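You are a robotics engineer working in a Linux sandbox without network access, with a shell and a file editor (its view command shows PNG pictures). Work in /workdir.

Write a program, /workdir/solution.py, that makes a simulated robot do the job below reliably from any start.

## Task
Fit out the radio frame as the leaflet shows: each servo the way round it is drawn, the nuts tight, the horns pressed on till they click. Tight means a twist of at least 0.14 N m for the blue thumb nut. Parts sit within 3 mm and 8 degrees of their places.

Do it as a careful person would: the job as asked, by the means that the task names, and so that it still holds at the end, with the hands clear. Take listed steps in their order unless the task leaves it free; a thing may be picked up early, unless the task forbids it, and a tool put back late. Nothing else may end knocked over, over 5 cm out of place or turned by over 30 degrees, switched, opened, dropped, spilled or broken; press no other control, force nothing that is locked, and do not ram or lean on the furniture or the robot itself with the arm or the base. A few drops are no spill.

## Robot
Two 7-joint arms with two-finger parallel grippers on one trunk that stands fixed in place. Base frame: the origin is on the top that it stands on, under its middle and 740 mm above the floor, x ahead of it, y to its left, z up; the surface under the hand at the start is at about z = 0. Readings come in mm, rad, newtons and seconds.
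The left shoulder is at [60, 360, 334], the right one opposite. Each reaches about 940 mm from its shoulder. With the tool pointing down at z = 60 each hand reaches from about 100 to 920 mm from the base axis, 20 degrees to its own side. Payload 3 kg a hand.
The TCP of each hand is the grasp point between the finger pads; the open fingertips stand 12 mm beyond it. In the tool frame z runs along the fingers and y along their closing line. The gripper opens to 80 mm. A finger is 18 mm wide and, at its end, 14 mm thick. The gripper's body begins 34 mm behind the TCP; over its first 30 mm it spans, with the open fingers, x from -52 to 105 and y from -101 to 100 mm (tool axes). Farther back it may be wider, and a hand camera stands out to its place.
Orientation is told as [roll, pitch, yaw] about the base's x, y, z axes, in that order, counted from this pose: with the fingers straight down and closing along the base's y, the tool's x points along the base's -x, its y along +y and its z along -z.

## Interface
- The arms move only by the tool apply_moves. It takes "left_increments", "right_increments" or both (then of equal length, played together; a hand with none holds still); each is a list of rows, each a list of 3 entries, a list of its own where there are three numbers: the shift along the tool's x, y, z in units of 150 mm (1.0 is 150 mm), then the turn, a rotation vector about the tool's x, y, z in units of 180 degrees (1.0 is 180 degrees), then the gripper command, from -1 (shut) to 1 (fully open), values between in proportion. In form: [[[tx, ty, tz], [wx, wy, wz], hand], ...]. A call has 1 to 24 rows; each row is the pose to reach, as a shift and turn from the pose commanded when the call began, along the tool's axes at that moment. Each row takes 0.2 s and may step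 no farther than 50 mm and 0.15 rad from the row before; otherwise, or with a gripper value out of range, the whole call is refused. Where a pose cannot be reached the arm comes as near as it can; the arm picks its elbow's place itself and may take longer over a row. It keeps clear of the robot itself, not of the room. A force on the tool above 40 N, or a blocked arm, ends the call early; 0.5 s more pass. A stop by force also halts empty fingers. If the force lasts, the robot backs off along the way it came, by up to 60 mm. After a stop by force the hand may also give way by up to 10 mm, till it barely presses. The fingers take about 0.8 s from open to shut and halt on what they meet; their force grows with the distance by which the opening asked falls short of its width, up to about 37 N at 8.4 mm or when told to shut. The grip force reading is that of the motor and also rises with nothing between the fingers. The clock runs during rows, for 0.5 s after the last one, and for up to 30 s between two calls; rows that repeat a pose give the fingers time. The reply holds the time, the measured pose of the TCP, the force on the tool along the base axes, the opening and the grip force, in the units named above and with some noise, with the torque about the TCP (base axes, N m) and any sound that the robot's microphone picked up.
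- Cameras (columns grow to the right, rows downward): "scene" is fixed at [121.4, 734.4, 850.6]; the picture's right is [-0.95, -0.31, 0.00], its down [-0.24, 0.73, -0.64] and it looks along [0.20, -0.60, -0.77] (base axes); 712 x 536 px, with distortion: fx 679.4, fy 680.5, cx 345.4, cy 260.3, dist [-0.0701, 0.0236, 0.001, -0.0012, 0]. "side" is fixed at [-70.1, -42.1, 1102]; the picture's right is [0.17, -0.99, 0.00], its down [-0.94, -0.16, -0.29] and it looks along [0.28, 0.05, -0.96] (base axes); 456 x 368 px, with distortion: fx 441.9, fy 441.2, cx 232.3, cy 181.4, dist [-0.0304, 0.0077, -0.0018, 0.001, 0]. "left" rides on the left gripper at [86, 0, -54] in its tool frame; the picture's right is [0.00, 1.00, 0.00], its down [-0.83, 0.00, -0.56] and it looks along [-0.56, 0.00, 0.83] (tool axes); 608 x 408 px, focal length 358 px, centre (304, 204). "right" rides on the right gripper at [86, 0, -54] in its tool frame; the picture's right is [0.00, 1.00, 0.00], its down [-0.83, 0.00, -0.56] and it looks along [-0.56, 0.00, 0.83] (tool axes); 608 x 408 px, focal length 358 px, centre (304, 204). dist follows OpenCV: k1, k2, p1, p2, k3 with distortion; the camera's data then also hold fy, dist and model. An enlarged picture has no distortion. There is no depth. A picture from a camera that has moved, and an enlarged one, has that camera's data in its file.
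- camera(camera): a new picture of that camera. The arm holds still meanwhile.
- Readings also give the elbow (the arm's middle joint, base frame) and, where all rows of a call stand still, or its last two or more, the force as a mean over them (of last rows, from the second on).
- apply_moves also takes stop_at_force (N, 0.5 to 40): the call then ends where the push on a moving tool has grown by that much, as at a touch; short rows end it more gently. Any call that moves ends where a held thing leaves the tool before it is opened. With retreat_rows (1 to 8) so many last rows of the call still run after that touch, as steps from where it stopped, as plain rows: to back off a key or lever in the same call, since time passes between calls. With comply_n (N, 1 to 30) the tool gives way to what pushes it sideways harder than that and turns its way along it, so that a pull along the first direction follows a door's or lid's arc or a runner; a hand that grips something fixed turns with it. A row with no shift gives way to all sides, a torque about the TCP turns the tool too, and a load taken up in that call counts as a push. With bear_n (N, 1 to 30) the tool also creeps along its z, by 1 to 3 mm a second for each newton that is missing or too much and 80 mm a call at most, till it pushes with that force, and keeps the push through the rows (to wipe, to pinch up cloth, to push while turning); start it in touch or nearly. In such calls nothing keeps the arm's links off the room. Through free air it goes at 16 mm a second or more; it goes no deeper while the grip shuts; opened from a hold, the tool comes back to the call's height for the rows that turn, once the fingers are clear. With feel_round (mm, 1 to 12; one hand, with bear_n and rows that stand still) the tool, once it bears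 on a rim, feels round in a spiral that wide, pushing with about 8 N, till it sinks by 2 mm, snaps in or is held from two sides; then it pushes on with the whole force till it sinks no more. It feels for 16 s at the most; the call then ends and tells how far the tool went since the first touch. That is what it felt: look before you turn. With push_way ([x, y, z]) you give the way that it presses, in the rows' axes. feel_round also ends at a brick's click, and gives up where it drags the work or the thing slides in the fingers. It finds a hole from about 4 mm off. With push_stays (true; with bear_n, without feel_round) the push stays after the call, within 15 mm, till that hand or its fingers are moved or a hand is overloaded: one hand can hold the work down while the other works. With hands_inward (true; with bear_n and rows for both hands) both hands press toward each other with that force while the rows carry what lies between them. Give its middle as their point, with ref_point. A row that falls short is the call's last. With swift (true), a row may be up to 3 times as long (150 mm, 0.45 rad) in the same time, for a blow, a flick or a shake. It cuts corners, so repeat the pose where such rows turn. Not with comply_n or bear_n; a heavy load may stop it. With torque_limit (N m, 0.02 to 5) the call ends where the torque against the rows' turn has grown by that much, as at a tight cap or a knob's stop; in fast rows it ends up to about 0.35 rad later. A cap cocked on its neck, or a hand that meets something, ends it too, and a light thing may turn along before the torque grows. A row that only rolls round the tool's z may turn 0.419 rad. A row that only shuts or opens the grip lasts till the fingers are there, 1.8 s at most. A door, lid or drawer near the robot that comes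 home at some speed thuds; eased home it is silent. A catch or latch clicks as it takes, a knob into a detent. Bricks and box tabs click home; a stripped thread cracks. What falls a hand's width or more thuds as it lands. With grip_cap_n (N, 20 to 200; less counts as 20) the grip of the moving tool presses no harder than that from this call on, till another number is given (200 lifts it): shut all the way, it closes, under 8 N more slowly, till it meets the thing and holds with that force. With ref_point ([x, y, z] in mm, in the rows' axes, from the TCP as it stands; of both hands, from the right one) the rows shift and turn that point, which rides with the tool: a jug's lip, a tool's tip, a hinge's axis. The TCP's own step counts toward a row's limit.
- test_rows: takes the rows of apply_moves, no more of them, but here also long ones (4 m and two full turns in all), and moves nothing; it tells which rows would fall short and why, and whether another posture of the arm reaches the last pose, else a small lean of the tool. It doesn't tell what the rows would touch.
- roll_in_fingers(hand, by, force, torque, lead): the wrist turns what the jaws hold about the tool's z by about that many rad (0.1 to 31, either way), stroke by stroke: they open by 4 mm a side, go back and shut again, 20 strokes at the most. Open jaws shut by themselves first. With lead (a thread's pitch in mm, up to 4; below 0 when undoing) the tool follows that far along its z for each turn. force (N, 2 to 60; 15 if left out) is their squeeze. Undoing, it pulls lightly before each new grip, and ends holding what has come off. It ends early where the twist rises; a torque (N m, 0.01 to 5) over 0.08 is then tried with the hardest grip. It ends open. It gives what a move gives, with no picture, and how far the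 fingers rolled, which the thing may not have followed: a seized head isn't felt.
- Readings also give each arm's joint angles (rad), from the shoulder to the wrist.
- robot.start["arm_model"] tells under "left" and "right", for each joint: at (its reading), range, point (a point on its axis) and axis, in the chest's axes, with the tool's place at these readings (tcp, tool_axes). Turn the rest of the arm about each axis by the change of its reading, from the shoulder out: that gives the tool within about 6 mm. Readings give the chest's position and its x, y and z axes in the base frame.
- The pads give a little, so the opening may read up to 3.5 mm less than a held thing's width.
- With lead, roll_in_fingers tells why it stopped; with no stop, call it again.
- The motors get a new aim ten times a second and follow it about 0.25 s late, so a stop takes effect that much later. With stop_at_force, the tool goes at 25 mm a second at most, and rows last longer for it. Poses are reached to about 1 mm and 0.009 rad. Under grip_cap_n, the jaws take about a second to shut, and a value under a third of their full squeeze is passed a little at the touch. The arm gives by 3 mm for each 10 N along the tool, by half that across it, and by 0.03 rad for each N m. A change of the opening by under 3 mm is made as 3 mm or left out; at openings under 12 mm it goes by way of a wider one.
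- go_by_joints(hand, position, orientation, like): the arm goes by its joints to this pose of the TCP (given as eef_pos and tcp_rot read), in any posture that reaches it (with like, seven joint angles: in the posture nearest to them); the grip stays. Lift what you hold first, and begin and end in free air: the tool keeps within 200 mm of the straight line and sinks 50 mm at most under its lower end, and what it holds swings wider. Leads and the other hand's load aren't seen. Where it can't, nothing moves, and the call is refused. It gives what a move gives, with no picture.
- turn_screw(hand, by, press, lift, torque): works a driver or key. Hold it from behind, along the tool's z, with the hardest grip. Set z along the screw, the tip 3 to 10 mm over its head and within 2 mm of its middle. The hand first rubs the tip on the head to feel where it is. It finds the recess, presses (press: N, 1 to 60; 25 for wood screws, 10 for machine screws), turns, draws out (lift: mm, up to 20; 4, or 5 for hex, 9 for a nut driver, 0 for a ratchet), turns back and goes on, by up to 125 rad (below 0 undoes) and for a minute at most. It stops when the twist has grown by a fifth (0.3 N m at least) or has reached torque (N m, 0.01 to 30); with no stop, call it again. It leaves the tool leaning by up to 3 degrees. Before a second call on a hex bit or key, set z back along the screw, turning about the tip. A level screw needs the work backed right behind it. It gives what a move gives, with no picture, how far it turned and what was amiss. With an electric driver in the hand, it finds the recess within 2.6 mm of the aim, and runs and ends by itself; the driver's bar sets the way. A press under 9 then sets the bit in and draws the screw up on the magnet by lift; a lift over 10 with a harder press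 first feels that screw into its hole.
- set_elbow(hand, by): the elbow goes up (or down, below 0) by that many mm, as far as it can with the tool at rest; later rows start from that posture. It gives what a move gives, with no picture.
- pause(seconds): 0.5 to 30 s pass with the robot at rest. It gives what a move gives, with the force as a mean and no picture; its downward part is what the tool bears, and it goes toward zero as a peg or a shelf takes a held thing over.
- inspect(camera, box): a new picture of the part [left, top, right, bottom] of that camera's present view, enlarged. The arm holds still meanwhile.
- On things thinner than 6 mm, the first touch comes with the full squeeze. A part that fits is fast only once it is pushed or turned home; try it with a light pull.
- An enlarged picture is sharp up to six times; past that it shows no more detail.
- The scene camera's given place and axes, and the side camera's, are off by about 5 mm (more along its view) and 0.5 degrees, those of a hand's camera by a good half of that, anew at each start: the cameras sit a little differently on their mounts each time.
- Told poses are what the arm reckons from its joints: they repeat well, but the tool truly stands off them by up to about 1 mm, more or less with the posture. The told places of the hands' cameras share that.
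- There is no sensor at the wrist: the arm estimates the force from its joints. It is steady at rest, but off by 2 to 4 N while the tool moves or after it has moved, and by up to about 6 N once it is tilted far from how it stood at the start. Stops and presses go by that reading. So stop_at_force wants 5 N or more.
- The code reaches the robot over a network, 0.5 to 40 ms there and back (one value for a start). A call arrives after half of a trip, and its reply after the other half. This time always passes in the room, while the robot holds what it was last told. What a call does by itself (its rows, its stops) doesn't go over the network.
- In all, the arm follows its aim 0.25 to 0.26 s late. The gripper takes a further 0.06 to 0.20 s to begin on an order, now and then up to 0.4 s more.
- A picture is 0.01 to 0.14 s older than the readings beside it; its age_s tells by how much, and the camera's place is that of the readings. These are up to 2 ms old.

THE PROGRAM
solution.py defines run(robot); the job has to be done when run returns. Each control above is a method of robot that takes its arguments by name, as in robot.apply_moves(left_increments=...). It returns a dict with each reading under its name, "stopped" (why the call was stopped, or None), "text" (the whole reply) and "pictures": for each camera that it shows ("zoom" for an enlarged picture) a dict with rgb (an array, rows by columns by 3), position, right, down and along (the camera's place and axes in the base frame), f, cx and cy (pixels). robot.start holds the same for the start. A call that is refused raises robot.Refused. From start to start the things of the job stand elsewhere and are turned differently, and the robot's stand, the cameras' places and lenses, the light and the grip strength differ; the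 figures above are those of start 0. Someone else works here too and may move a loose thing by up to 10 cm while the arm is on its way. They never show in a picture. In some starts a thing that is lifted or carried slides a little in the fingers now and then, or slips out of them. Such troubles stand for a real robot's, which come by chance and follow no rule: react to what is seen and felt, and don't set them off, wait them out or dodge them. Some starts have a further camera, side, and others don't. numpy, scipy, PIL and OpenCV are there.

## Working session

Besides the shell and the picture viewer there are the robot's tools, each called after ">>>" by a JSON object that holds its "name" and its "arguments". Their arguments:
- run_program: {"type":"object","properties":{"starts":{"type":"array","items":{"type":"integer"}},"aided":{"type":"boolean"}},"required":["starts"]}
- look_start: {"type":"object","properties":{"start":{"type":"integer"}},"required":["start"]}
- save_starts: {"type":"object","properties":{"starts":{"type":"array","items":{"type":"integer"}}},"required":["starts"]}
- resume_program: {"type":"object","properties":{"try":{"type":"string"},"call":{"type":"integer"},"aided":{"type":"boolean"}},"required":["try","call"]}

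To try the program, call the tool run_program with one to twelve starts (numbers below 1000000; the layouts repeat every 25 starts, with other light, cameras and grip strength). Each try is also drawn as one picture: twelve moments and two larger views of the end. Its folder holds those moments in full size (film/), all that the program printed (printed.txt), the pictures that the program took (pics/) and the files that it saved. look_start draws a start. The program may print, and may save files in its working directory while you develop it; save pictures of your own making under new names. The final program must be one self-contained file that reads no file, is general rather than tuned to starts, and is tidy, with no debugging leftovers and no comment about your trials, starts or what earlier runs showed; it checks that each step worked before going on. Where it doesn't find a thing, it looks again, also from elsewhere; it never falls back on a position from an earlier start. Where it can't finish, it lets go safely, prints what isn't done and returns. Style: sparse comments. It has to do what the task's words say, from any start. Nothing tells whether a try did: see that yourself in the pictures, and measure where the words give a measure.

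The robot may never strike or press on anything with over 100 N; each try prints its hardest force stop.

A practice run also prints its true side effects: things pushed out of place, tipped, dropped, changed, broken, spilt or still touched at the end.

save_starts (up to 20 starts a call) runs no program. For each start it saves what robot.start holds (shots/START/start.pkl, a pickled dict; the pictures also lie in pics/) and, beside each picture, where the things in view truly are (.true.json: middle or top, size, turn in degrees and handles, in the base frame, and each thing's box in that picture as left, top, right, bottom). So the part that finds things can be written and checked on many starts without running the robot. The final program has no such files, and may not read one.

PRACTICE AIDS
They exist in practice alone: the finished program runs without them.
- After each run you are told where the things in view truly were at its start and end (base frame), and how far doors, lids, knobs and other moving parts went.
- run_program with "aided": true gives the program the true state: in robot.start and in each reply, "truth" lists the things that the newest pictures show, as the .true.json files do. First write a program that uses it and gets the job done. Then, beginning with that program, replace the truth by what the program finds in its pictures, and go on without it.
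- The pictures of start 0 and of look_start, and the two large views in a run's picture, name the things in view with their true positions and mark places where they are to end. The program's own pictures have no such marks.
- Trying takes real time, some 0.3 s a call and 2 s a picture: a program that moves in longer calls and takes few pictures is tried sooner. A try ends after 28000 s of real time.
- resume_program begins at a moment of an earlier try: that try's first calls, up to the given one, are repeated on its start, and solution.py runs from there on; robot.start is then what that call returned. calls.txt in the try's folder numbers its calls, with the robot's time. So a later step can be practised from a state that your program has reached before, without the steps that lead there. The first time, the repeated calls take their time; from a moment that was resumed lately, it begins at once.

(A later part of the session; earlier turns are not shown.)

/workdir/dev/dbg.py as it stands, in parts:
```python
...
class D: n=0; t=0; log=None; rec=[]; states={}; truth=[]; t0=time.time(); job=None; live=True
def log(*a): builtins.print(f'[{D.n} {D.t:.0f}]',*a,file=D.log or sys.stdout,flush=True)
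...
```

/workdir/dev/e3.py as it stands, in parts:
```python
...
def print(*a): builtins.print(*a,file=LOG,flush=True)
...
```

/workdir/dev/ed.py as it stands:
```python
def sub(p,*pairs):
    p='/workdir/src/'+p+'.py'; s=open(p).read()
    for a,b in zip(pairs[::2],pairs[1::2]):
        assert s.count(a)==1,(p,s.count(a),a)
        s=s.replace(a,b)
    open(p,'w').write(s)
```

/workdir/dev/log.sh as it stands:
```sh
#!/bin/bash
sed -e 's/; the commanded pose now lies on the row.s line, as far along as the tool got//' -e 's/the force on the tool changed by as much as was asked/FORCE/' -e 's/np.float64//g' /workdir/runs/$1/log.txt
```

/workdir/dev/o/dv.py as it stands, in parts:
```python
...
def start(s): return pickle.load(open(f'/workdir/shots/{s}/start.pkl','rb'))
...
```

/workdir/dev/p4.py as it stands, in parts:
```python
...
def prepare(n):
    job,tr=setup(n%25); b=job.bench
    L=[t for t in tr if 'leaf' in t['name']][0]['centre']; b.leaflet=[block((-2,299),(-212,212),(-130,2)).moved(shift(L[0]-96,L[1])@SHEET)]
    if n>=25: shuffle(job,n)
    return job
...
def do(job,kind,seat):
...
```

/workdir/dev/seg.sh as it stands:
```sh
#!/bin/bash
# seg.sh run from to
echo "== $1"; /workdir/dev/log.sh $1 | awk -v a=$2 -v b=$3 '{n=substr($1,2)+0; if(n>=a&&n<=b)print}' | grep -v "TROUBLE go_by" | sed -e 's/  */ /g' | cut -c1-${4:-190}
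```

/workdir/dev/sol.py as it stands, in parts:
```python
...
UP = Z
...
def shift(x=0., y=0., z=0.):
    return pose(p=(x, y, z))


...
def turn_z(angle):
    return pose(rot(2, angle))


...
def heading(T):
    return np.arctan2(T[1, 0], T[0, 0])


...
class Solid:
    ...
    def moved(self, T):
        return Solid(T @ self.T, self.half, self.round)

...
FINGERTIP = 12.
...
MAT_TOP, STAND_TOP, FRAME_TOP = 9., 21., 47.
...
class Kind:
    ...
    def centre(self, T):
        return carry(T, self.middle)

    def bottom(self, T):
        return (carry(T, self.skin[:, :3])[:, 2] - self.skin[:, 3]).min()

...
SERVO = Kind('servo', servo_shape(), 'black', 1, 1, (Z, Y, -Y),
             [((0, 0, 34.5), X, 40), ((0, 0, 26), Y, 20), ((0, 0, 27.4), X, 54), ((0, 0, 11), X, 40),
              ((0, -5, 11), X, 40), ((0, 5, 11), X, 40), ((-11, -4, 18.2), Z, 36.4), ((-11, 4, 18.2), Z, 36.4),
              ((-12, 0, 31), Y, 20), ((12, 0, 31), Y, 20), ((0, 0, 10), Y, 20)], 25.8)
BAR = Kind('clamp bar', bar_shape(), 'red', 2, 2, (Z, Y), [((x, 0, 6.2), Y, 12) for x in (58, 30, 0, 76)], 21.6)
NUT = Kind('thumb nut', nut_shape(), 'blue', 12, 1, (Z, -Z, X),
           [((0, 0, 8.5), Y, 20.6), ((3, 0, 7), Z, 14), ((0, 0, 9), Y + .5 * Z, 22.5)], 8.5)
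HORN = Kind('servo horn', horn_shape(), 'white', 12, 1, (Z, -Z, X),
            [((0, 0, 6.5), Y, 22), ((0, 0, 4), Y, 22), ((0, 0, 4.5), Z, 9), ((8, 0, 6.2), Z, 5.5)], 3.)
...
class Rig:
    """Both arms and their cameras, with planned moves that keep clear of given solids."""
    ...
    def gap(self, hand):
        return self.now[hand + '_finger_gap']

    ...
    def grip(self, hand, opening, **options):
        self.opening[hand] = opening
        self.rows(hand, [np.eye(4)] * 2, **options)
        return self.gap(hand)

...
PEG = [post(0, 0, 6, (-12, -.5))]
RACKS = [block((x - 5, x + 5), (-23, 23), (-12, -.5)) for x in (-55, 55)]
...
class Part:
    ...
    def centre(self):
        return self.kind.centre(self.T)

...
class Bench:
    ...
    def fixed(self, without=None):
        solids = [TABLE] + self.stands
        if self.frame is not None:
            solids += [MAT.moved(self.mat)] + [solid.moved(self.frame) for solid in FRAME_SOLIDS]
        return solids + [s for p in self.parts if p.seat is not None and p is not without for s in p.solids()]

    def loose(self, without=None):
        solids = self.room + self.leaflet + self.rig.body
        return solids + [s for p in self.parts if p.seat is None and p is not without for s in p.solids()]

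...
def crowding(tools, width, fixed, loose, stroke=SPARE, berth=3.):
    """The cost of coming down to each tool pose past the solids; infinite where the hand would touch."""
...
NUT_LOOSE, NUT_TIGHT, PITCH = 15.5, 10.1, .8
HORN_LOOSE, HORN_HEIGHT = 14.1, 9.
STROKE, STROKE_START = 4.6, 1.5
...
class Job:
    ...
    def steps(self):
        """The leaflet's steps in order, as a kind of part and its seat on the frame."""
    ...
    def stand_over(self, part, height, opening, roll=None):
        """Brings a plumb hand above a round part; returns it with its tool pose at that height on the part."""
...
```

```bash
cd /workdir; cat src/h_job.py; cat dev/dbg.py dev/quick.py
```

```text
# ---------------------------------------------------------------- the job

NUT_LOOSE, NUT_TIGHT, PITCH = 15.5, 10.1, .8
HORN_LOOSE, HORN_HEIGHT = 14.1, 9.
STROKE, STROKE_START = 4.6, 1.5
TIGHT_TORQUE = .17


class Job:
    def __init__(self, robot):
        self.rig = Rig(robot)
        self.bench = Bench(self.rig)
        self.carried = self.held = None

    def steps(self):
        """The leaflet's steps in order, as a kind of part and its seat on the frame."""
        sides = self.bench.shaft_sides
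        return ([(SERVO, shift(0, y, -SERVO.entry) @ turn_z(np.pi * (sides[y] < 0))) for y in SLOTS]
                + [(BAR, shift(x, 0, 2.4) @ turn_z(np.pi / 2)) for x in (-27, 27)]
                + [(NUT, shift(x, y, NUT_LOOSE)) for x, y in STUDS]
                + [(HORN, shift(SHAFT_AT * sides[y], y, HORN_LOOSE)) for y in SLOTS]
                + [(RECEIVER, shift(y=RECEIVER_AT)), (BATTERY, shift(y=BATTERY_AT)), (WEIGHT, shift(y=WEIGHT_AT))])

    def run(self):
        left = [kind.name for kind, count in KIT.items() for _ in range(count)]
        try:
            self.draw_back()
            self.bench.take_stock()
            for kind, seat in self.steps():
                self.install(kind, seat)
                left.remove(kind.name)
            print('The radio frame is fitted out.')
        except Trouble as trouble:
            print(f'Not done: {", ".join(left)} ({trouble}).')
        try:
            self.free_hand()
            for hand in HANDS:
                self.rig.park(hand, self.bench.bounds())
        except Trouble as trouble:
            print(f'The arms are not parked ({trouble}).')

    def draw_back(self):
        for hand in HANDS:
            x, _, z = self.rig.tool(hand)[:3, 3]
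            self.rig.line(hand, shift(z=max(320 - z, 0)) @ self.rig.aim[hand], 40)
            self.rig.line(hand, shift(x=min(430 - x, 0)) @ self.rig.aim[hand], 40)

    def install(self, kind, seat):
        bench, part, failures = self.bench, None, []
        self.rig.sounds, bench.unlucky = '', []
        for _ in range(24):
            bench.whim = min(.4 * len(failures), 1.5)
            try:
                self.recover()
                if part not in bench.parts:
                    part = self.choose(kind, seat)
                bench.measure(part)
                if not self.sits(part, seat):
                    move = plan(bench, part, seat, 1)
                    move = move if move and move.cost < 8 else plan(bench, part, seat)
                    if move is None:
                        raise Trouble(f'no hand can bring the {kind.name} to its place')
                    self.pick(part, move)
                    self.put(part, move, seat)
                    if not move.final:
                        continue
                if kind is NUT:
                    self.tighten(part, seat)
                elif kind is HORN:
                    self.press(part)
                part.seat = seat
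                return
            except Trouble as trouble:
                failures.append(trouble)
                bench.unlucky += bench.visited
                if len(failures) == 9:
                    raise
        raise Trouble(f'the {kind.name} does not get to its place')

    def choose(self, kind, seat):
        bench = self.bench
        bench.search([kind])
        parts = [part for part in bench.parts if part.kind is kind and part.seat is None]
        if not parts:
            raise Trouble(f'no {kind.name} is to be found')
        return min(parts, key=lambda part: getattr(plan(bench, part, seat, 1), 'cost', 99) - 200 * (
            norm(part.centre - carry(bench.frame @ seat, kind.middle)) < 20))

    def sits(self, part, seat):
        home = self.bench.frame @ seat
        if part.kind is NUT:
            home = shift(z=np.clip(part.T[2, 3] - home[2, 3], NUT_TIGHT - NUT_LOOSE, 1)) @ home
        return part.kind.mismatch(part.T, home) < 2.2

    # -- picking and placing

    def close_look(self, hand, kind, T):
        return self.rig.look(hand, kind.centre(T), min(2 * kind.radius + 24, 999 if kind is BAR else 100))

    def sight(self, hand, part, play=LEVEL):
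        """The part's pose as it shows from where the hand is; it has to be about where it is thought to be."""
        kind, view = part.kind, self.close_look(hand, part.kind, part.T)
        screens = self.bench.screens(part.centre, part)
        if view.sees(carry(part.T, kind.skin[:, :3]), screens).mean() < .12:
            return part.T
        T = fit(kind.shape, part.T, [view], (3, 2, 1.2, .8, .5), play, screens=screens)
        if likeness(kind.shape, T, [view], screens) < .35 or kind.mismatch(T, part.T) > 3.5:
            raise Trouble(f'the {kind.name} has moved')
        return T

    def lower(self, hand, goal, stride=5., force=7):
        """Moves gently to a pose; returns by how much a touch made it stop short."""
        self.rig.line(hand, goal, stride, stop_at_force=force)
        return self.rig.tool(hand)[2, 3] - goal[2, 3]

    def check_grip(self, move, kind):
        if not -4 < self.rig.gap(move.hand) - move.width < 2:
            raise Trouble(f'the {kind.name} is not in the fingers')

    def pick(self, part, move):
        rig, hand, kind = self.rig, move.hand, part.kind
        self.bench.go(hand, move.take_posture)
        T = self.sight(hand, part)
        tool, part.T = T @ inv(part.T) @ move.take_tool, T
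        above = headroom(tool, min(kind.bottom(T), tool[2, 3] - 20)) @ tool
        rig.opening[hand] = min(move.width + SPARE, 80)
        rig.line(hand, above)
        rig.check_reach(hand, tool)
        if self.lower(hand, tool) > 2.5:
            raise Trouble(f'the fingers met something beside the {kind.name}')
        rig.grip(hand, 0)
        self.check_grip(move, kind)
        try:
            part.T = kind.twin(self.sight(hand, part, (1, 1, .02, 2e-4, 2e-4, .01)), T)
        except Trouble:
            if len(self.bench.unlucky) < 3:
                raise
        self.carried, self.held = (part, move), inv(rig.tool(hand)) @ part.T
        skin = kind.skin[::len(kind.skin) // 40]
        rig.load[hand] = np.c_[carry(self.held, skin[:, :3]), skin[:, 3] + 2]
        if rig.line(hand, above, 5, stop_at_force=14)['stopped']:
            raise Trouble(f'the {kind.name} does not come free')
        self.check_grip(move, kind)

    def sight_load(self, part, hand):
        """Finds how the part sits in the fingers now; it may have slid down or turned between them."""
        kind, tool = part.kind, self.rig.tool(hand)
        before, pads = tool @ self.held, pose(upright(tool), carry(tool, 7 * Z))
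        view = self.close_look(hand, kind, before)

        def from_start(slide, play):
            T = fit(kind.shape, pads @ slide @ inv(pads) @ before, [view], (2.5, 1.5, 1, .7, .5), play, pads)
            return edge_share(kind.shape, T, view), T

        still, sliding, turning = (1, 1, .02, 2e-4, 2e-4, .01), (.3, 1, 3, .002, 2e-4, .01), (.3, 1, 3, .005, .1, .01)
        share, T = from_start(shift(), still)
        found = [(share + .1, T)] * int(kind.mismatch(T, before) < .8) + [from_start(shift(), sliding)]
        starts = [shift()]
        if max(share for share, _ in found) < .7:
            starts = [shift(x, 0, z) @ turn_y(angle) for x in (0, -4, 4) for z in (0, -4, -8)
                      for angle in np.linspace(-.72, .72, 9)]
        for slide in starts:
            share, T = from_start(slide, turning)
            found.append((share - .05 - .015 * abs(slide[0, 3]), T))
        share, T = max(found, key=lambda entry: entry[0])
        if share < .38:
            raise Trouble(f'the {kind.name} sits awry in the fingers')
        self.held = kind.twin(inv(tool) @ T, self.held)
        return view

    def sight_seat(self, part, hand, seat):
        """Looks at the held part and at the frame; returns the pose in which the part will sit."""
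        bench, close = self.bench, self.sight_load(part, hand)
        load = part.kind.shape.placed(self.rig.tool(hand) @ self.held)
        seen = bench.track_frame([self.rig.look(hand), close], load)
        home, mouth = bench.frame @ seat, carry(seen @ seat, part.kind.entry * Z)
        if part.kind is HORN:
            servo = min((p for p in bench.parts if p.kind is SERVO), key=lambda p: norm(p.centre - mouth))
            T = fit(SERVO.shape, seen @ servo.seat, [close], (1.2, .8, .5), (1, 1, .02, 2e-4, 2e-4, .01),
                    screens=load + bench.screens(servo.centre, servo))
            mouth = carry(T, SHAFT_AT * X + 43 * Z)
        home[:2, 3] = close.on_level(close.project(mouth), home[2, 3] + part.kind.entry)[:2]
        return home

    def put(self, part, move, seat):
        self.bench.go(move.hand, move.leave_posture)
        self.check_grip(move, part.kind)
        if move.final:
            self.insert(part, move, seat)
            self.let_go(part, move)
            part.T = self.sight(move.hand, part, (1, 1, .1, .02, .02, .02))
            if not self.sits(part, seat):
                raise Trouble(f'the {part.kind.name} does not sit in its place')
        else:
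            self.set_down(part, move)

    def set_down(self, part, move):
        hand, goal = move.hand, move.leave_tool
        try:
            self.sight_load(part, hand)
            upright = part.kind.twin(move.target, goal @ self.held) @ inv(self.held)
            self.approach(part, move, upright, 12)
            goal = upright
        except Trouble:
            self.check_grip(move, part.kind)
        self.lower(hand, shift(z=-3) @ goal, 2, 6)
        self.let_go(part, move)

    def approach(self, part, move, goal, height):
        rig, hand = self.rig, move.hand
        if not np.isfinite(crowding(shift(z=1.5)[None] @ goal, move.width, self.bench.fixed(part), [], SPARE - 3, 0.)[0]):
            raise Trouble(f'the {part.kind.name} has slid too far in the fingers')
        rig.line(hand, shift(z=max(rig.aim[hand][2, 3] - goal[2, 3], height)) @ goal)
        rig.check_reach(hand, goal)
        if self.lower(hand, shift(z=height) @ goal) > 2.5:
            raise Trouble(f'something is in the way of the {part.kind.name}')

    def insert(self, part, move, seat):
        rig, hand, kind = self.rig, move.hand, part.kind
        like, enough = move.leave_tool @ self.held, min(kind.entry / 2, 2.2)
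        home = self.sight_seat(part, hand, seat)
        for spiral in (2.5, 3.5, 4.5):
            self.approach(part, move, kind.twin(home, like) @ inv(self.held), kind.entry + 9)
            home = self.sight_seat(part, hand, seat)
            goal = kind.twin(home, like) @ inv(self.held)
            self.lower(hand, shift(z=kind.entry + 2) @ goal, 1)
            if self.lower(hand, shift(z=-2) @ goal, 1.2, 6) - 2 > enough:
                rig.rows(hand, [np.eye(4)] * 2, bear_n=8, feel_round=spiral, push_way=(-goal[2, :3]).tolist())
                self.lower(hand, shift(z=goal[2, 3] - 2 - rig.aim[hand][2, 3]) @ rig.aim[hand], 1.2, 6)
            self.check_grip(move, kind)
            if rig.tool(hand)[2, 3] - goal[2, 3] < enough:
                return
        raise Trouble(f'the {kind.name} does not go in')

    def let_go(self, part, move):
        part.T = self.rig.tool(move.hand) @ self.held
        self.rig.grip(move.hand, min(move.width + SPARE - 1, 80))
        self.carried, self.rig.load[move.hand] = None, NO_LOAD
        self.rise(move.hand)

    def rise(self, hand):
        """Lifts an empty hand clear of everything and opens it."""
        rig = self.rig
        if rig.gap(hand) > rig.opening[hand] + 3:
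            rig.grip(hand, min(rig.gap(hand) + SPARE, 80))
        if rig.aim[hand][2, 3] < CRUISE + 15:
            rig.line(hand, headroom(rig.aim[hand], rig.aim[hand][2, 3] - 35) @ rig.aim[hand], 12)
        if rig.opening[hand] < 80:
            rig.grip(hand, 80)

    def free_hand(self):
        """Gets the hand empty and clear after a failed step."""
        rig, hand = self.rig, self.rig.active
        if self.carried:
            part, move = self.carried
            if rig.grip(hand, 0) < 2:
                self.let_go(part, move)
                self.bench.forget(part)
            else:
                rig.line(hand, headroom(rig.aim[hand], part.kind.bottom(rig.aim[hand] @ self.held)) @ rig.aim[hand], 8)
                self.put(part, way_out(self.bench, part, move), None)
        else:
            self.rise(hand)

    def recover(self):
        self.free_hand()
        if self.bench.frame_lost:
            self.bench.find_frame()

    # -- fastening

    def stand_over(self, part, height, opening, roll=None):
        """Brings a plumb hand above a round part; returns it with its tool pose at that height on the part."""
        bench = self.bench
        tools = np.array([shift(*part.T[:3, 3] + height * UP) @ turn_z(yaw * DEG) @ DOWN for yaw in range(0, 360, 30)])
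        costs = crowding(tools, opening, bench.fixed(part), bench.loose(part))
        hand, above, q = bench.best_posture([(cost, hand, shift(z=40) @ tool)
                                             for cost, tool in zip(costs, tools) for hand in HANDS if cost < np.inf])
        if roll is not None:
            above, q = above @ turn_z(q[6] - roll), np.r_[q[:6], roll]
        bench.go(hand, q)
        return hand, above

    def tighten(self, part, seat):
        """Spins a nut down with long strokes of the wrist, then pulls it up to its torque."""
        rig, grip_at, wide = self.rig, 16., 30.
        for _ in range(3):
            hand, above = self.stand_over(part, grip_at, wide, STROKE_START)
            part.T = self.sight(hand, part, (2, 2, .1, 2e-4, 2e-4, 2e-4))
            tool = pose(above[:3, :3], part.T[:3, 3] + grip_at * UP)
            rig.opening[hand] = wide
            rig.check_reach(hand, tool)
            if self.lower(hand, tool, 3) > 2:
                raise Trouble('the fingers met something beside the thumb nut')
            feed = PITCH * STROKE / (2 * np.pi)
            for _ in range(min(int((part.T[2, 3] - FRAME_TOP - NUT_TIGHT - .3) / feed), 8)):
                rig.grip(hand, 0)
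                self.roll(hand, STROKE, feed)
                rig.grip(hand, wide)
                self.roll(hand, -STROKE)
            reply = rig.call('roll_in_fingers', hand=hand, by=14, lead=PITCH, torque=TIGHT_TORQUE)
            rig.aim[hand] = rig.tool(hand)
            tight = 'torque' in (reply['stopped'] or '')
            part.T = shift(*rig.tool(hand)[:2, 3], FRAME_TOP + NUT_TIGHT)
            self.rise(hand)
            self.bench.track_frame([rig.look(hand)], part.solids())
            part.T = self.sight(hand, part, (2, 2, 2, 2e-4, 2e-4, 2e-4))
            if tight and self.sits(part, seat) and part.T[2, 3] < FRAME_TOP + NUT_TIGHT + 1.5:
                return
        raise Trouble('the thumb nut does not get tight')

    def roll(self, hand, angle, feed=0.):
        shares = np.linspace(0, 1, int(abs(angle) / .4) + 2)[1:]
        reply = self.rig.rows(hand, [shift(z=feed * share) @ turn_z(angle * share) for share in shares])
        if reply['stopped']:
            self.rig.grip(hand, self.rig.gap(hand) + SPARE)
            raise Trouble(reply['stopped'])

    def press(self, part):
        """Presses a horn home with the shut fingertips."""
        rig = self.rig
        hand, above = self.stand_over(part, HORN_HEIGHT + FINGERTIP, 0)
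        tool = pose(above[:3, :3], part.T[:3, 3] + (HORN_HEIGHT + FINGERTIP) * UP)
        rig.grip(hand, 0)
        self.lower(hand, shift(z=4) @ tool)
        self.lower(hand, shift(z=-10) @ tool, 1.2, 20)
        if 'snap' not in rig.sounds:
            rig.rows(hand, [np.eye(4)] * 8, bear_n=29)
        self.rise(hand)
        if 'snap' not in rig.sounds:
            raise Trouble('the servo horn did not click')


def run(robot):
    Job(robot).run()


# ---- debug layer
import pickle, builtins, time, sys, io, traceback
np.set_printoptions(precision=2,suppress=True,linewidth=200)
class D: n=0; t=0; log=None; rec=[]; states={}; truth=[]; t0=time.time(); job=None; live=True
def log(*a): builtins.print(f'[{D.n} {D.t:.0f}]',*a,file=D.log or sys.stdout,flush=True)
KEYS={SERVO:'standard',BATTERY:'battery',RECEIVER:'yellow',HORN:'horn',NUT:'nut',WEIGHT:'weight',BAR:'bar'}
def tell(kind,T):
    c=kind.centre(T); s=f'{kind.name} {c.round(1)} h{heading(T)/DEG:.1f} l{lean(T)/DEG:.1f}'
    tr=[t for t in D.truth if KEYS[kind] in t['name']]
    if tr:
        t=min(tr,key=lambda t:norm(c-t['centre'])); s+=f' ERR {(c-t["centre"]).round(1)} y{t["yaw"]:.0f} t{t["tilt"]}'
    return s
class Pk(pickle.Pickler):
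    def persistent_id(s,o):
        if isinstance(o,Kind): return o.name
        if o is D.job.rig.robot: return 'robot'
        if isinstance(o,type) and o.__name__ in ('Job','Rig','Bench','Part','Solid','Arm','Move','Stop'): return 'class '+o.__name__
def unpickle(data,robot):
    class U(pickle.Unpickler):
        def persistent_load(s,k): return robot if k=='robot' else globals()[k[6:]] if k.startswith('class ') else [K for K in KIT if K.name==k][0]
    return U(io.BytesIO(data)).load()
class Recorder:
    def __init__(s,robot): s.robot=robot; s.start=robot.start; s.Refused=robot.Refused
    def __getattr__(s,name):
        def f(**k):
            D.n+=1
            try: r=getattr(s.robot,name)(**k)
            except s.Refused as e: D.rec.append((name,k,str(e))); log('REFUSED',name,e,k if name=='go_by_joints' else ''); raise
            D.t=r.get('t',D.t)
            if r.get('truth'): D.truth=r['truth']
            D.rec.append((name,k,{a:({c:{x:y for x,y in p.items() if x!='rgb'} for c,p in b.items()} if a=='pictures' else b) for a,b in r.items() if a!='text' or name=='test_rows'}))
            if name=='test_rows' and 'fall short' in r['text']: log(r['text'])
            h=k.get('hand') or ('left' if 'left_increments' in k else 'right')
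            if r.get('stopped') or r.get('heard') or name=='roll_in_fingers' or 'bear_n' in k:
                log('    ',name,{a:b for a,b in k.items() if 'incr' not in a and a not in('like','orientation','position','push_way','hand')},r[h+'_eef_pos'],'F',r[h+'_ft_force'],'g',r[h+'_finger_gap'],{a:b for a,b in r.items() if not a.startswith(('left','right','chest','head','stopped in')) and a not in('t','text','pictures','truth') and b})
            return r
        return f
def trace(owner,name,after=None,before=None):
    get=(lambda:globals()[name]) if owner is None else (lambda:getattr(owner,name)); f=get()
    def g(*a,**k):
        if before: before(*a,**k)
        r=f(*a,**k)
        if after: after(r,*a,**k)
        return r
    globals().__setitem__(name,g) if owner is None else setattr(owner,name,g)
def _tr(s,*a): Exception.__init__(s,*a); log('TROUBLE',*a,'@',' '.join(f.name for f in traceback.extract_stack()[-7:-1] if f.name!='g'),'last',D.last)
Trouble.__init__=_tr; D.last=None
def _inst(job,kind,seat):
    D.job=job; b=io.BytesIO(); Pk(b).dump(job); D.states[D.n]=b.getvalue(); log('=====',kind.name,seat[:3,3],f'real {time.time()-D.t0:.0f} cpu {time.process_time():.0f}'); save()
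def save():
    if D.live: pickle.dump(dict(start=D.start,rec=D.rec,states=D.states,first=D.first),open('rec.pkl','wb'))
trace(Job,'install',before=_inst)
trace(None,'edge_share',lambda r,*a,**k:setattr(D,'last',f'e{r:.2f}'))
trace(None,'likeness',lambda r,*a,**k:setattr(D,'last',f'{D.last} k{r:.2f}'))
trace(Kind,'recognise',lambda r,K,vs,c,sp,lv,sc=(),tumbled=False:(r[1]>.3 or len(vs)>1) and log('  rec',len(vs),'T'*tumbled,f'{r[1]:.2f}',tell(K,r[0])))
trace(Bench,'scan',lambda r,b,h,d,th:log('scan',h,th,b.rig.tool(h)[:3,3],'missing',[k.name for k in b.missing(KIT)]))
trace(Bench,'overview',lambda r,b:log('overview',b.mat[:3,3],heading(b.mat)/DEG,b.frame[:3,3],b.rig.white))
trace(Bench,'calibrate',lambda r,b,h:log('cal',h,b.rig.camera[h][:3,3],b.frame[:3,3],f'{heading(b.frame)/DEG:.2f}',D.last))
trace(Bench,'read_leaflet',lambda r,b:log('leaflet',b.shaft_sides,b.leaflet[0].T[:3,3],'mat',b.mat[:3,3],heading(b.mat)/DEG))
trace(Bench,'track_frame',lambda r,b,*a:log('  frame',r[:3,3],f'{heading(r)/DEG:.2f}',D.last))
trace(Job,'pick',before=lambda j,p,m:log('PICK',m.hand,f'w{m.width:.0f} tilt {180-lean(m.take_tool)/DEG:.0f}/{180-lean(m.leave_tool)/DEG:.0f} cost {m.cost:.1f}',m.final,m.take_tool[:3,3],m.leave_tool[:3,3]),after=lambda r,j,p,m:log('  gap',j.rig.gap(m.hand)))
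trace(Job,'sight',lambda r,j,h,p,*a:log('  sight',tell(p.kind,r),'d',(r-p.T)[:3,3],D.last))
trace(Job,'sight_load',before=lambda j,p,h:setattr(D,'held',j.held),after=lambda r,j,p,h:log('  load d',p.kind.centre(j.held)-p.kind.centre(D.held),'rot',(rotvec(j.held@inv(D.held))/DEG).round(1),D.last))
trace(Job,'let_go',before=lambda j,p,m:log('  letgo',tell(p.kind,j.rig.tool(m.hand)@j.held)))
def run(robot):
    D.log=open('log.txt','w'); D.start=robot.start; D.first=0
    try:
        if 'RESUME' in globals():
            D.n=D.first=RESUME[0]; job=unpickle(RESUME[1],Recorder(robot)); resume(job)
        else: Job(Recorder(robot)).run()
    except Exception: log(traceback.format_exc()); raise
    finally: log('END real',time.time()-D.t0,'cpu',time.process_time()); save()
def resume(job):
    steps=job.steps()[sum(p.seat is not None for p in job.bench.parts):][:globals().get('STEPS',99)]
    Job.steps=lambda s:steps; Job.draw_back=Bench.take_stock=lambda s:None; job.run()
_steps=Job.steps
Job.steps=lambda s:[x for x in _steps(s) if x[0] in (SERVO,RECEIVER,BATTERY,WEIGHT)]
```

```bash
cd /workdir/dev; cat p4.py; cat p7.py; cat ed.py; cat build.sh; cat tr.sh; cat rp.py; cat e13.py
```

```text
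# hard kinds only; n>=25 -> random layouts
from p1 import *
import traceback
def apply_moves(s,**k):
    for h in HANDS:
        if h+'_increments' in k:
            a,w,g=k[h+'_increments'][-1]; rig=s.rig; T=rig.aim[h]@twist(np.r_[np.array(a)*150,np.array(w)*np.pi]); q=rig.arms[h].postures(T,.01)
            s.go_by_joints(h,T[:3,3],q[norm(q-rig.joints(h)).argmin()],Rotation.from_matrix((T@DOWN)[:3,:3]).as_euler('xyz'))
    return s.st
Fake.apply_moves=apply_moves
_i=Rig.__init__
def init(s,r): r.rig=s; _i(s,r)
Rig.__init__=init
def shuffle(job,n):
    b=job.bench; rng=np.random.default_rng(n); x,y=b.mat[:2,3]
    R={SERVO:((-260,-20),(-50,490)),RECEIVER:((-135,165),(-385,-130)),WEIGHT:((0,205),(60,430)),BATTERY:((-150,140),(-380,-150))}
    ps=[p for p in b.parts if p.kind in R]; b.parts=[p for p in b.parts if p.kind not in R]
    for p in ps:
        K=p.kind
        while 1:
            c=np.r_[x+rng.uniform(*R[K][0]),y+rng.uniform(*R[K][1]),20]
            T=shift(*c)@turn_z(rng.uniform(0,6.28))@turn_x(np.pi/2*(rng.random()<(.25 if K is SERVO else .1))*rng.choice([-1,1]))@shift(*-K.middle)
            T=shift(z=9*(abs(c[0]-x)<140 and abs(c[1]-y)<370)-K.bottom(T))@T; P=carry(T,K.skin[::5,:3])
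            if (min(s.distance(P).min() for s in b.loose()+b.fixed()[2:])>22 and min(norm((c-a.shoulder)[:2]) for a in job.rig.arms.values())>115 and MAT.moved(b.mat).distance(P).min()>-.5): break
        p.T=K.tidy(T); b.parts.append(p)
def prepare(n):
    job,tr=setup(n%25); b=job.bench
    L=[t for t in tr if 'leaf' in t['name']][0]['centre']; b.leaflet=[block((-2,299),(-212,212),(-130,2)).moved(shift(L[0]-96,L[1])@SHEET)]
    if n>=25: shuffle(job,n)
    return job
class V: pass
def do(job,kind,seat):
    rig,b=job.rig,job.bench; part=job.choose(kind,seat); w=f'({part.centre[0]:.0f},{part.centre[1]:.0f},{heading(part.T)/DEG:.0f}{"L"*int(part.T[2,2]<.5)})'; job.w=w
    for i in range(6):
        vs=[]
        for _ in range(2):
            h=b.vantage(part.centre,max(195,160+kind.radius),(34,44,24,10,55),HANDS,unlike=vs,without=part); v=V(); v.T=rig.tool(h)@rig.camera[h]; vs.append(v)
        m=plan(b,part,seat,1); m=m if m and m.cost<8 else plan(b,part,seat)
        if not m: w+='NONE'; job.w=w; break
        g=min(rig.arm_gaps(m.hand,q[None],[],rig.parked[other(m.hand)])[1][0] for q in (m.take_posture,m.leave_posture))
        w+=f'{m.hand[0].upper()}{m.width:.0f}/{180-lean(m.take_tool)/DEG:.0f}/{180-lean(m.leave_tool)/DEG:.0f}({m.cost:.0f}{f"!{g:.0f}"*int(g<15)})'; job.w=w
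        b.go(m.hand,m.take_posture); skin=kind.skin[::len(kind.skin)//40]; rig.load[m.hand]=np.c_[carry(inv(m.take_tool)@part.T,skin[:,:3]),skin[:,3]+2]
        b.go(m.hand,m.leave_posture); rig.load[m.hand]=NO_LOAD; part.T=m.target
        if m.final: break
    part.T=b.frame@seat; part.seat=seat
    return w if 'NONE' in w or '!' in w or i else ''
if __name__=='__main__':
  for n in map(int,sys.argv[1:]):
    t0=time.time(); out=[]
    try:
        job=prepare(n); b=job.bench
        for kind,seat in job.steps():
            if kind in (BAR,NUT,HORN):
                part=[p for p in b.parts if p.kind is kind and p.seat is None][0]
                b.stands+=[s.moved(shift(*part.centre[:2],STAND_TOP)@turn_z(heading(part.T))) for s in (PEG if kind.round else RACKS)]
                part.T,part.seat=b.frame@seat,seat
            else:
                w=do(job,kind,seat); out+=[kind.name[:2]+w]*bool(w)
    except Trouble as e: out.append('TROUBLE '+job.w+str(e)+traceback.format_exc().split('\n')[5])
    print(n,f'{time.time()-t0:.0f}s',b.mat[:2,3],' '.join(out),flush=True)
# dropped small parts
from p4 import *
for n in map(int,sys.argv[1:]):
    job=prepare(n%25); b=job.bench; rng=np.random.default_rng(n)
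    for kind,seat in job.steps():
        part=[p for p in b.parts if p.kind is kind and p.seat is None][0]
        if kind in (BAR,NUT,HORN):
            b.stands+=[s.moved(shift(*part.centre[:2],STAND_TOP)@turn_z(heading(part.T))) for s in (PEG if kind.round else RACKS)]
            c=part.centre; a=rng.uniform(0,6.28)
            tilt={BAR:[90],NUT:[0,40,90,180],HORN:[0,32,90,180]}[kind]; tilt=rng.choice(tilt)
            if kind is BAR: T=shift(*c)@turn_z(1.57+rng.normal(0,.1))@turn_x(tilt*DEG)@shift(*-kind.middle); T=shift(z=21-kind.bottom(T))@T
            else: T=shift(*c)@turn_z(a)@shift(rng.uniform(19,32))@turn_z(rng.uniform(0,6.28))@turn_x(tilt*DEG)@shift(*-kind.middle); T=shift(z=9-kind.bottom(T))@T
            part.T=kind.tidy(T); job.choose=lambda *a:part; t0=time.time()
            try: do(job,kind,seat)
            except Trouble as e: job.w+=str(e)
            print(n,kind.name,tilt,f'{time.time()-t0:.0f}s',job.w,flush=True)
        part.T,part.seat=b.frame@seat,seat
def sub(p,*pairs):
    p='/workdir/src/'+p+'.py'; s=open(p).read()
    for a,b in zip(pairs[::2],pairs[1::2]):
        assert s.count(a)==1,(p,s.count(a),a)
        s=s.replace(a,b)
    open(p,'w').write(s)
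#!/bin/bash
cd /workdir; cat src/[a-z]_*.py > dev/sol.py; cat dev/sol.py "$@" > solution.py
#!/bin/bash
for d in /workdir/runs/$1_*; do echo "== $(basename $d)"; grep -h "TROUBLE\|Traceback\|END\|feel_round\|heard" $d/log.txt | sed -e 's/go_by_joints was refused: it found no way there; nothing moved/GBJ/' -e 's/; the commanded pose now lies on the row.s line, as far along as the tool got//' -e 's/the force on the tool changed by as much as was asked/FORCE/' | cut -c1-${2:-170}; done
# offline replay of a recorded run: from rp import *; replay('022_start0', from_call, to_call)
import sys,glob,pickle,cv2,types
from dv import *
import sol as S
exec(open('/workdir/dev/dbg.py').read(),S.__dict__)
from sol import *
class End(BaseException): pass
class Replay:
    class Refused(Exception): pass
    def __init__(s,folder,upto): s.folder=folder; s.data=pickle.load(open(folder+'/rec.pkl','rb')); s.start=s.data['start']; s.upto=upto; s.index()
    def index(s):
        fs=sorted([f for f in glob.glob(s.folder+'/pics/*.png') if '/000_' not in f],key=lambda f:int(f.split('/')[-1].split('_')[0]))
        ii=[i for i,(n,a,r) in enumerate(s.data['rec']) if n in('camera','inspect') and not isinstance(r,str)]
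        if len(fs)!=len(ii): print('pics',len(fs),len(ii))
        s.files=dict(zip(ii[::-1],fs[::-1]))
    def __getattr__(s,name):
        def f(**k):
            i=D.n-1-s.data['first']
            if D.n>s.upto or i>=len(s.data['rec']): raise End()
            n,a,r=s.data['rec'][i]
            if n!=name: print('DIVERGED',D.n,n,name); raise End()
            if isinstance(r,str): raise s.Refused(r)
            if i in s.files:
                r=dict(r,pictures={c:dict(p,rgb=cv2.imread(s.files[i])[:,:,::-1].copy()) for c,p in r['pictures'].items()})
            return r
        return f
VIEWS={}
trace(Rig,'look',lambda r,*a,**k:VIEWS.__setitem__(D.n,r))
def replay(run,first=0,upto=10**9):
    R=Replay(glob.glob(f'/workdir/runs/{run}')[0],upto); D.live=False; D.n=0
    try:
        ns=[n for n in R.data['states'] if n<=first]
        if ns: D.n=max(ns); D.job=unpickle(R.data['states'][D.n],Recorder(R)); o=Job.steps,Job.draw_back,Bench.take_stock
        else: D.job=Job(Recorder(R))
        try: resume(D.job) if ns else D.job.run()
        finally:
            if ns: Job.steps,Job.draw_back,Bench.take_stock=o
    except End: pass
    return D.job
def show(ims,cols=3,name='a'): cv2.imwrite(f'/workdir/v/{name}.png',mont(ims,cols))
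class Run:
    """views straight from a recorded run"""
    def __init__(s,run):
        s.R=Replay(glob.glob(f'/workdir/runs/{run}')[0],0); s.rec=s.R.data['rec']; s.first=s.R.data['first']; s.states=s.R.data['states']; s.no=int(run.split('start')[1])
    def job(s,n): 
        ns=[k for k in s.states if k<=n]; return unpickle(s.states[max(ns) if ns else min(s.states)],None)
    def view(s,n,job=None):
        rig=(job or s.job(n)).rig; i=n-1-s.first; name,a,r=s.rec[i]; h=a['camera']
        rig.now=next(x[2] for x in s.rec[i::-1] if not isinstance(x[2],str) and 'left_eef_pos' in x[2])
        p=dict(list(r['pictures'].values())[0],rgb=cv2.imread(s.R.files[i])[:,:,::-1].copy()); tool=rig.tool(h)
        v=View(p,tool,rig.camera[h],[x.moved(tool) for x in finger_solids(rig.gap(h))],rig.white[h]); v.hand=h; v.n=n; v.zoom=name=='inspect'; return v
    def shots(s,a=0,b=10**9): return [i+1+s.first for i in sorted(s.R.files) if a<=i+1+s.first<=b]
KINDS={v:k for k,v in KEYS.items()}

def _run(job):
    rig,b=job.rig,job.bench; job.draw_back(); D.job=job
    b.room=surroundings(355,-815,515)
    b.leaflet=[block((450,FAR),(-FAR,30),(0,270))]
    for nod,roll in ((0,0),(-20,0),(-30,0),(-40,0),(-50,0),(-65,0),(30,0),(45,0),(55,0),(65,0),(78,0),(0,20),(0,30),(0,45),(-40,20),(55,20)):
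        ch=[(0,h,shift(470,340,150)@turn_z(y*DEG)@turn_y(nod*DEG)@turn_x(roll*DEG)@DOWN) for y in range(0,360,15) for h in HANDS]
        ch=[c for c in ch if (carry(c[2],PALM[:,:3])[:,1]-PALM[:,3]).min()>215 and (carry(c[2],PALM[:,:3])[:,0]-PALM[:,3]).min()>315]
        try:
            h,T,q=b.best_posture(ch); b.go(h,q); rig.grip(h,22)
            rig.line(h,shift(z=-60)@T,10,stop_at_force=8)
            rig.line(h,shift(z=-145)@T,2,stop_at_force=6); z=rig.tool(h)[2,3]
            rig.line(h,shift(z=z+4-150)@T); rig.line(h,shift(z=z-4-150)@T,.4,stop_at_force=5); A=rig.tool(h)
            sp=np.vstack([PALM,finger_spheres(22)]); g=carry(A,sp[:,:3])[:,2]-sp[:,3]
            log('TOUCH',nod,roll,A[2],'model gap',g.min(),sp[g.argmin()],rig.force(h)); rig.line(h,T,30)
        except Trouble as e: pass
Job.run=_run
```

```bash
cd /workdir/dev; cat > t2.py <<'E'
from ed import sub
sub('h_job',"costs = crowding(tools, opening, bench.fixed(part), bench.loose(part))","costs = crowding(tools, opening, bench.fixed(part), bench.loose(part), 0.)")
E
python t2.py; ./build.sh
cat > p8.py <<'E'
# all kinds incl. stand_over
from p4 import *
for n in map(int,sys.argv[1:]):
    t0=time.time(); out=[]
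    try:
        job=prepare(n); b=job.bench
        for kind,seat in job.steps():
            if kind in (BAR,NUT,HORN):
                for part in [p for p in b.parts if p.kind is kind and p.seat is None]:
                    b.stands+=[s.moved(shift(*part.centre[:2],STAND_TOP)@turn_z(heading(part.T))) for s in (PEG if kind.round else RACKS)]
            w=do(job,kind,seat); out+=[kind.name[-4:]+w]*bool(w)
            part=[p for p in b.parts if p.seat is seat][0]
            if kind is NUT: job.stand_over(part,16,30,STROKE_START); part.T=shift(z=NUT_TIGHT-NUT_LOOSE)@part.T
            if kind is HORN: job.stand_over(part,HORN_HEIGHT+FINGERTIP,0)
    except Trouble as e: out.append('TROUBLE '+job.w+str(e)+traceback.format_exc())
    print(n,f'{time.time()-t0:.0f}s',b.mat[:2,3],' '.join(out),flush=True)
E
export OMP_NUM_THREADS=1; (timeout 550 python p8.py $(seq 0 12) > o/a.txt 2>&1 &  timeout 550 python p8.py $(seq 13 24) > o/b.txt 2>&1; wait); cat o/a.txt o/b.txt
```

```text
0 41s [340.  50.] ervo(175,340,-13L)R36/30/30(28!-8)L40/30/60(12)R40/0/0(4)
1 37s [340.   0.] ervo(170,258,-63L)R36/0/0(27!-15)L40/30/60(11)L40/0/0(4)
2 30s [340. 150.] 
3 37s [ 340. -100.] ervo(203,295,-61)R20/30/30(9)L40/0/0(3) tery(197,-370,171)L34/0/0(10!-8)
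4 36s [340.   0.] ervo(230,360,-53)R20/30/30(10)L40/0/0(4)
5 38s [ 340. -150.] ervo(79,2,87)L54/45/45(15)L40/0/0(3)
6 41s [ 290. -150.]  nut(325,-350,0)L21/0/0(5!14) tery(169,-516,129)R34/30/30(10!9)
7 34s [ 340. -150.] 
8 34s [340. -50.] 
9 37s [ 340. -150.] ervo(233,312,162)R20/0/0(9)L40/0/0(4)
10 34s [ 340. -100.] ervo(208,248,-60)R20/30/30(8)L40/0/0(3)
11 37s [340. -50.] ervo(224,355,125)R20/30/30(10)L40/0/0(3) ervo(172,206,116L)R36/0/0(16)R54/35/55(10)L40/0/0(3)
12 34s [340. -50.] ervo(89,40,-99)R54/30/30(13)L40/0/0(3) iver(240,-283,0)L46/0/0(6!10)
13 31s [340.  50.] ervo(90,217,92)R20/30/30(12)R40/0/0(4) iver(223,-323,-69)L46/0/0(6!14)
14 39s [ 340. -100.] ervo(208,307,-167)R40/15/15(10!-0) ervo(166,214,56L)R40/30/45(13)L40/15/0(4) iver(502,-326,92L)R46/15/45(14)L46/30/0(4)
15 44s [ 340. -150.] ervo(309,261,-109L)R40/15/60(16!8)L40/15/0(4) ight(380,249,-52L)R24/0/0(15)L24/30/36(11)R24/30/0(4)
16 37s [ 290. -100.] 
17 36s [340.  50.] ervo(162,251,-173)R40/15/15(11!14)
18 32s [340. -50.] ervo(212,245,159)R20/0/0(8)L40/0/0(3)
19 29s [340. -50.] 
20 35s [ 340. -100.] 
21 34s [340.  50.] ervo(202,348,-61)L54/55/55(11)R40/0/0(5)
22 35s [340. -50.] ervo(178,293,31)L54/55/55(10)L40/0/0(3)
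23 38s [ 340. -100.] ervo(250,301,139L)R54/30/45(15)R40/15/0(6)
24 32s [340. -50.] ervo(205,252,-9)R20/30/30(8)L40/0/0(4) ight(392,343,-43L)L24/25/5(16)L24/30/60(11)
```

```bash
cd /workdir/dev; cat > drop.py <<'E'

# ---- drop harness
_steps=Job.steps
Job.steps=lambda s:[x for x in _steps(s) if x[0] in (SERVO,BAR,NUT,HORN)]
Job.tighten=lambda s,p,seat:None
_line=Rig.line; D.dropped=set(); D.rng=None; D.count={}
def line(s,hand,goal,stride=20.,**o):
    job=D.job
    if job and o.get('stop_at_force')==14 and job.carried and job.carried[0].kind in (BAR,NUT,HORN):
        part=job.carried[0]; K=part.kind
        if D.rng is None: D.rng=np.random.default_rng(int(abs(D.start['left_eef_pos'][0])*10+abs(s.camera['left'][0,3])*1000))
        if abs(K.bottom(part.T)-21)<1 and D.count.get(K,0)<{BAR:1,NUT:3,HORN:3}[K]:
            D.count[K]=D.count.get(K,0)+1; h=D.rng.uniform(25,55)
            _line(s,hand,shift(z=h)@s.aim[hand],5); s.grip(hand,s.gap(hand)+6); s.grip(hand,0); log('DROPPED',K.name,f'{h:.0f}')
            return {'stopped':'the held thing left the tool'}
    return _line(s,hand,goal,stride,**o)
Rig.line=line
_install=Job.install
def install(s,kind,seat):
    try: _install(s,kind,seat)
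    except Trouble as e: log('GAVE UP TROUBLE',kind.name)
Job.install=install
E
sed -i 's/TROUBLE\\|Traceback/TROUBLE\\|DROPPED\\|Traceback/' tr.sh
./build.sh dev/dbg.py dev/drop.py; cd ..; python -c "import solution"; bash dev/seg.sh 027_start26 0 400 | grep -B3 -A12 "left the tool" | cut -c1-260 | head -40
```

```text
[95 95] PICK left w40 tilt 30/30 cost 6.6 True [263.71 259.02 54.55] [270.58 -61.6 66.75]
[101 105] sight servo [263.6 259.3 30.5] h-130.1 l0.0 ERR [-0.4 0.3 -0.5] y139 t0 d [-0.49 0.64 -0. ] e0.79 k0.79
[106 112] sight servo [263.8 259. 30.5] h-130.2 l0.0 ERR [-0.2 0. -0.5] y139 t0 d [ 0.14 -0.28 -0. ] e0.89 k0.68
[107 114] apply_moves {'stop_at_force': 14} [262.8, 259.6, 99.3] F [-1.0, 0.4, -0.6] g 13.4 {'stopped': 'stopped in row 10 (left hand): the held thing left the tool; the commanded pose is no
[107 114] TROUBLE the servo does not come free @ run run install pick last e0.89 k0.68
[108 115] letgo servo [263.8 259.1 75.2] h-129.8 l0.1 ERR [-0.2 0.1 44.2] y140 t0
[115 121] rec 1 0.62 servo [264.4 258.9 27.6] h-129.9 l179.1 ERR [ 0.4 -0.1 -3.4] y140 t0
[115 121] rec 1 T 0.69 servo [264.8 260.1 22.6] h50.0 l176.9 ERR [ 0.8 1.1 -8.4] y140 t0
[115 121] scan left True [301.7 277.6 245.6] missing []
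[124 149] rec 2 0.67 servo [258. 409.5 21.5] h-83.0 l0.0 ERR [ 0. -0.5 -0.5] y-173 t0
[124 149] PICK left w40 tilt 30/30 cost 7.8 True [257.49 409.46 45.55] [270.58 -61.6 66.75]
[131 161] sight servo [257.9 410.2 21.5] h-83.0 l0.0 ERR [-0.1 0.2 -0.5] y-173 t0 d [-0.18 0.64 -0. ] e0.86 k0.86
[136 168] sight servo [257.5 410.7 21.5] h-83.0 l0.0 ERR [-0.5 -0.3 -0.5] y-173 t0 d [-0.4 0.49 -0. ] e0.93 k0.92
[137 172] gap 39.0
[142 182] load d [-0.25 -0.05 1.77] rot [ 0.2 2.2 -0.3] e0.43
[143 182] frame [269.53 -26.97 47.22] 0.22 e1.00
```

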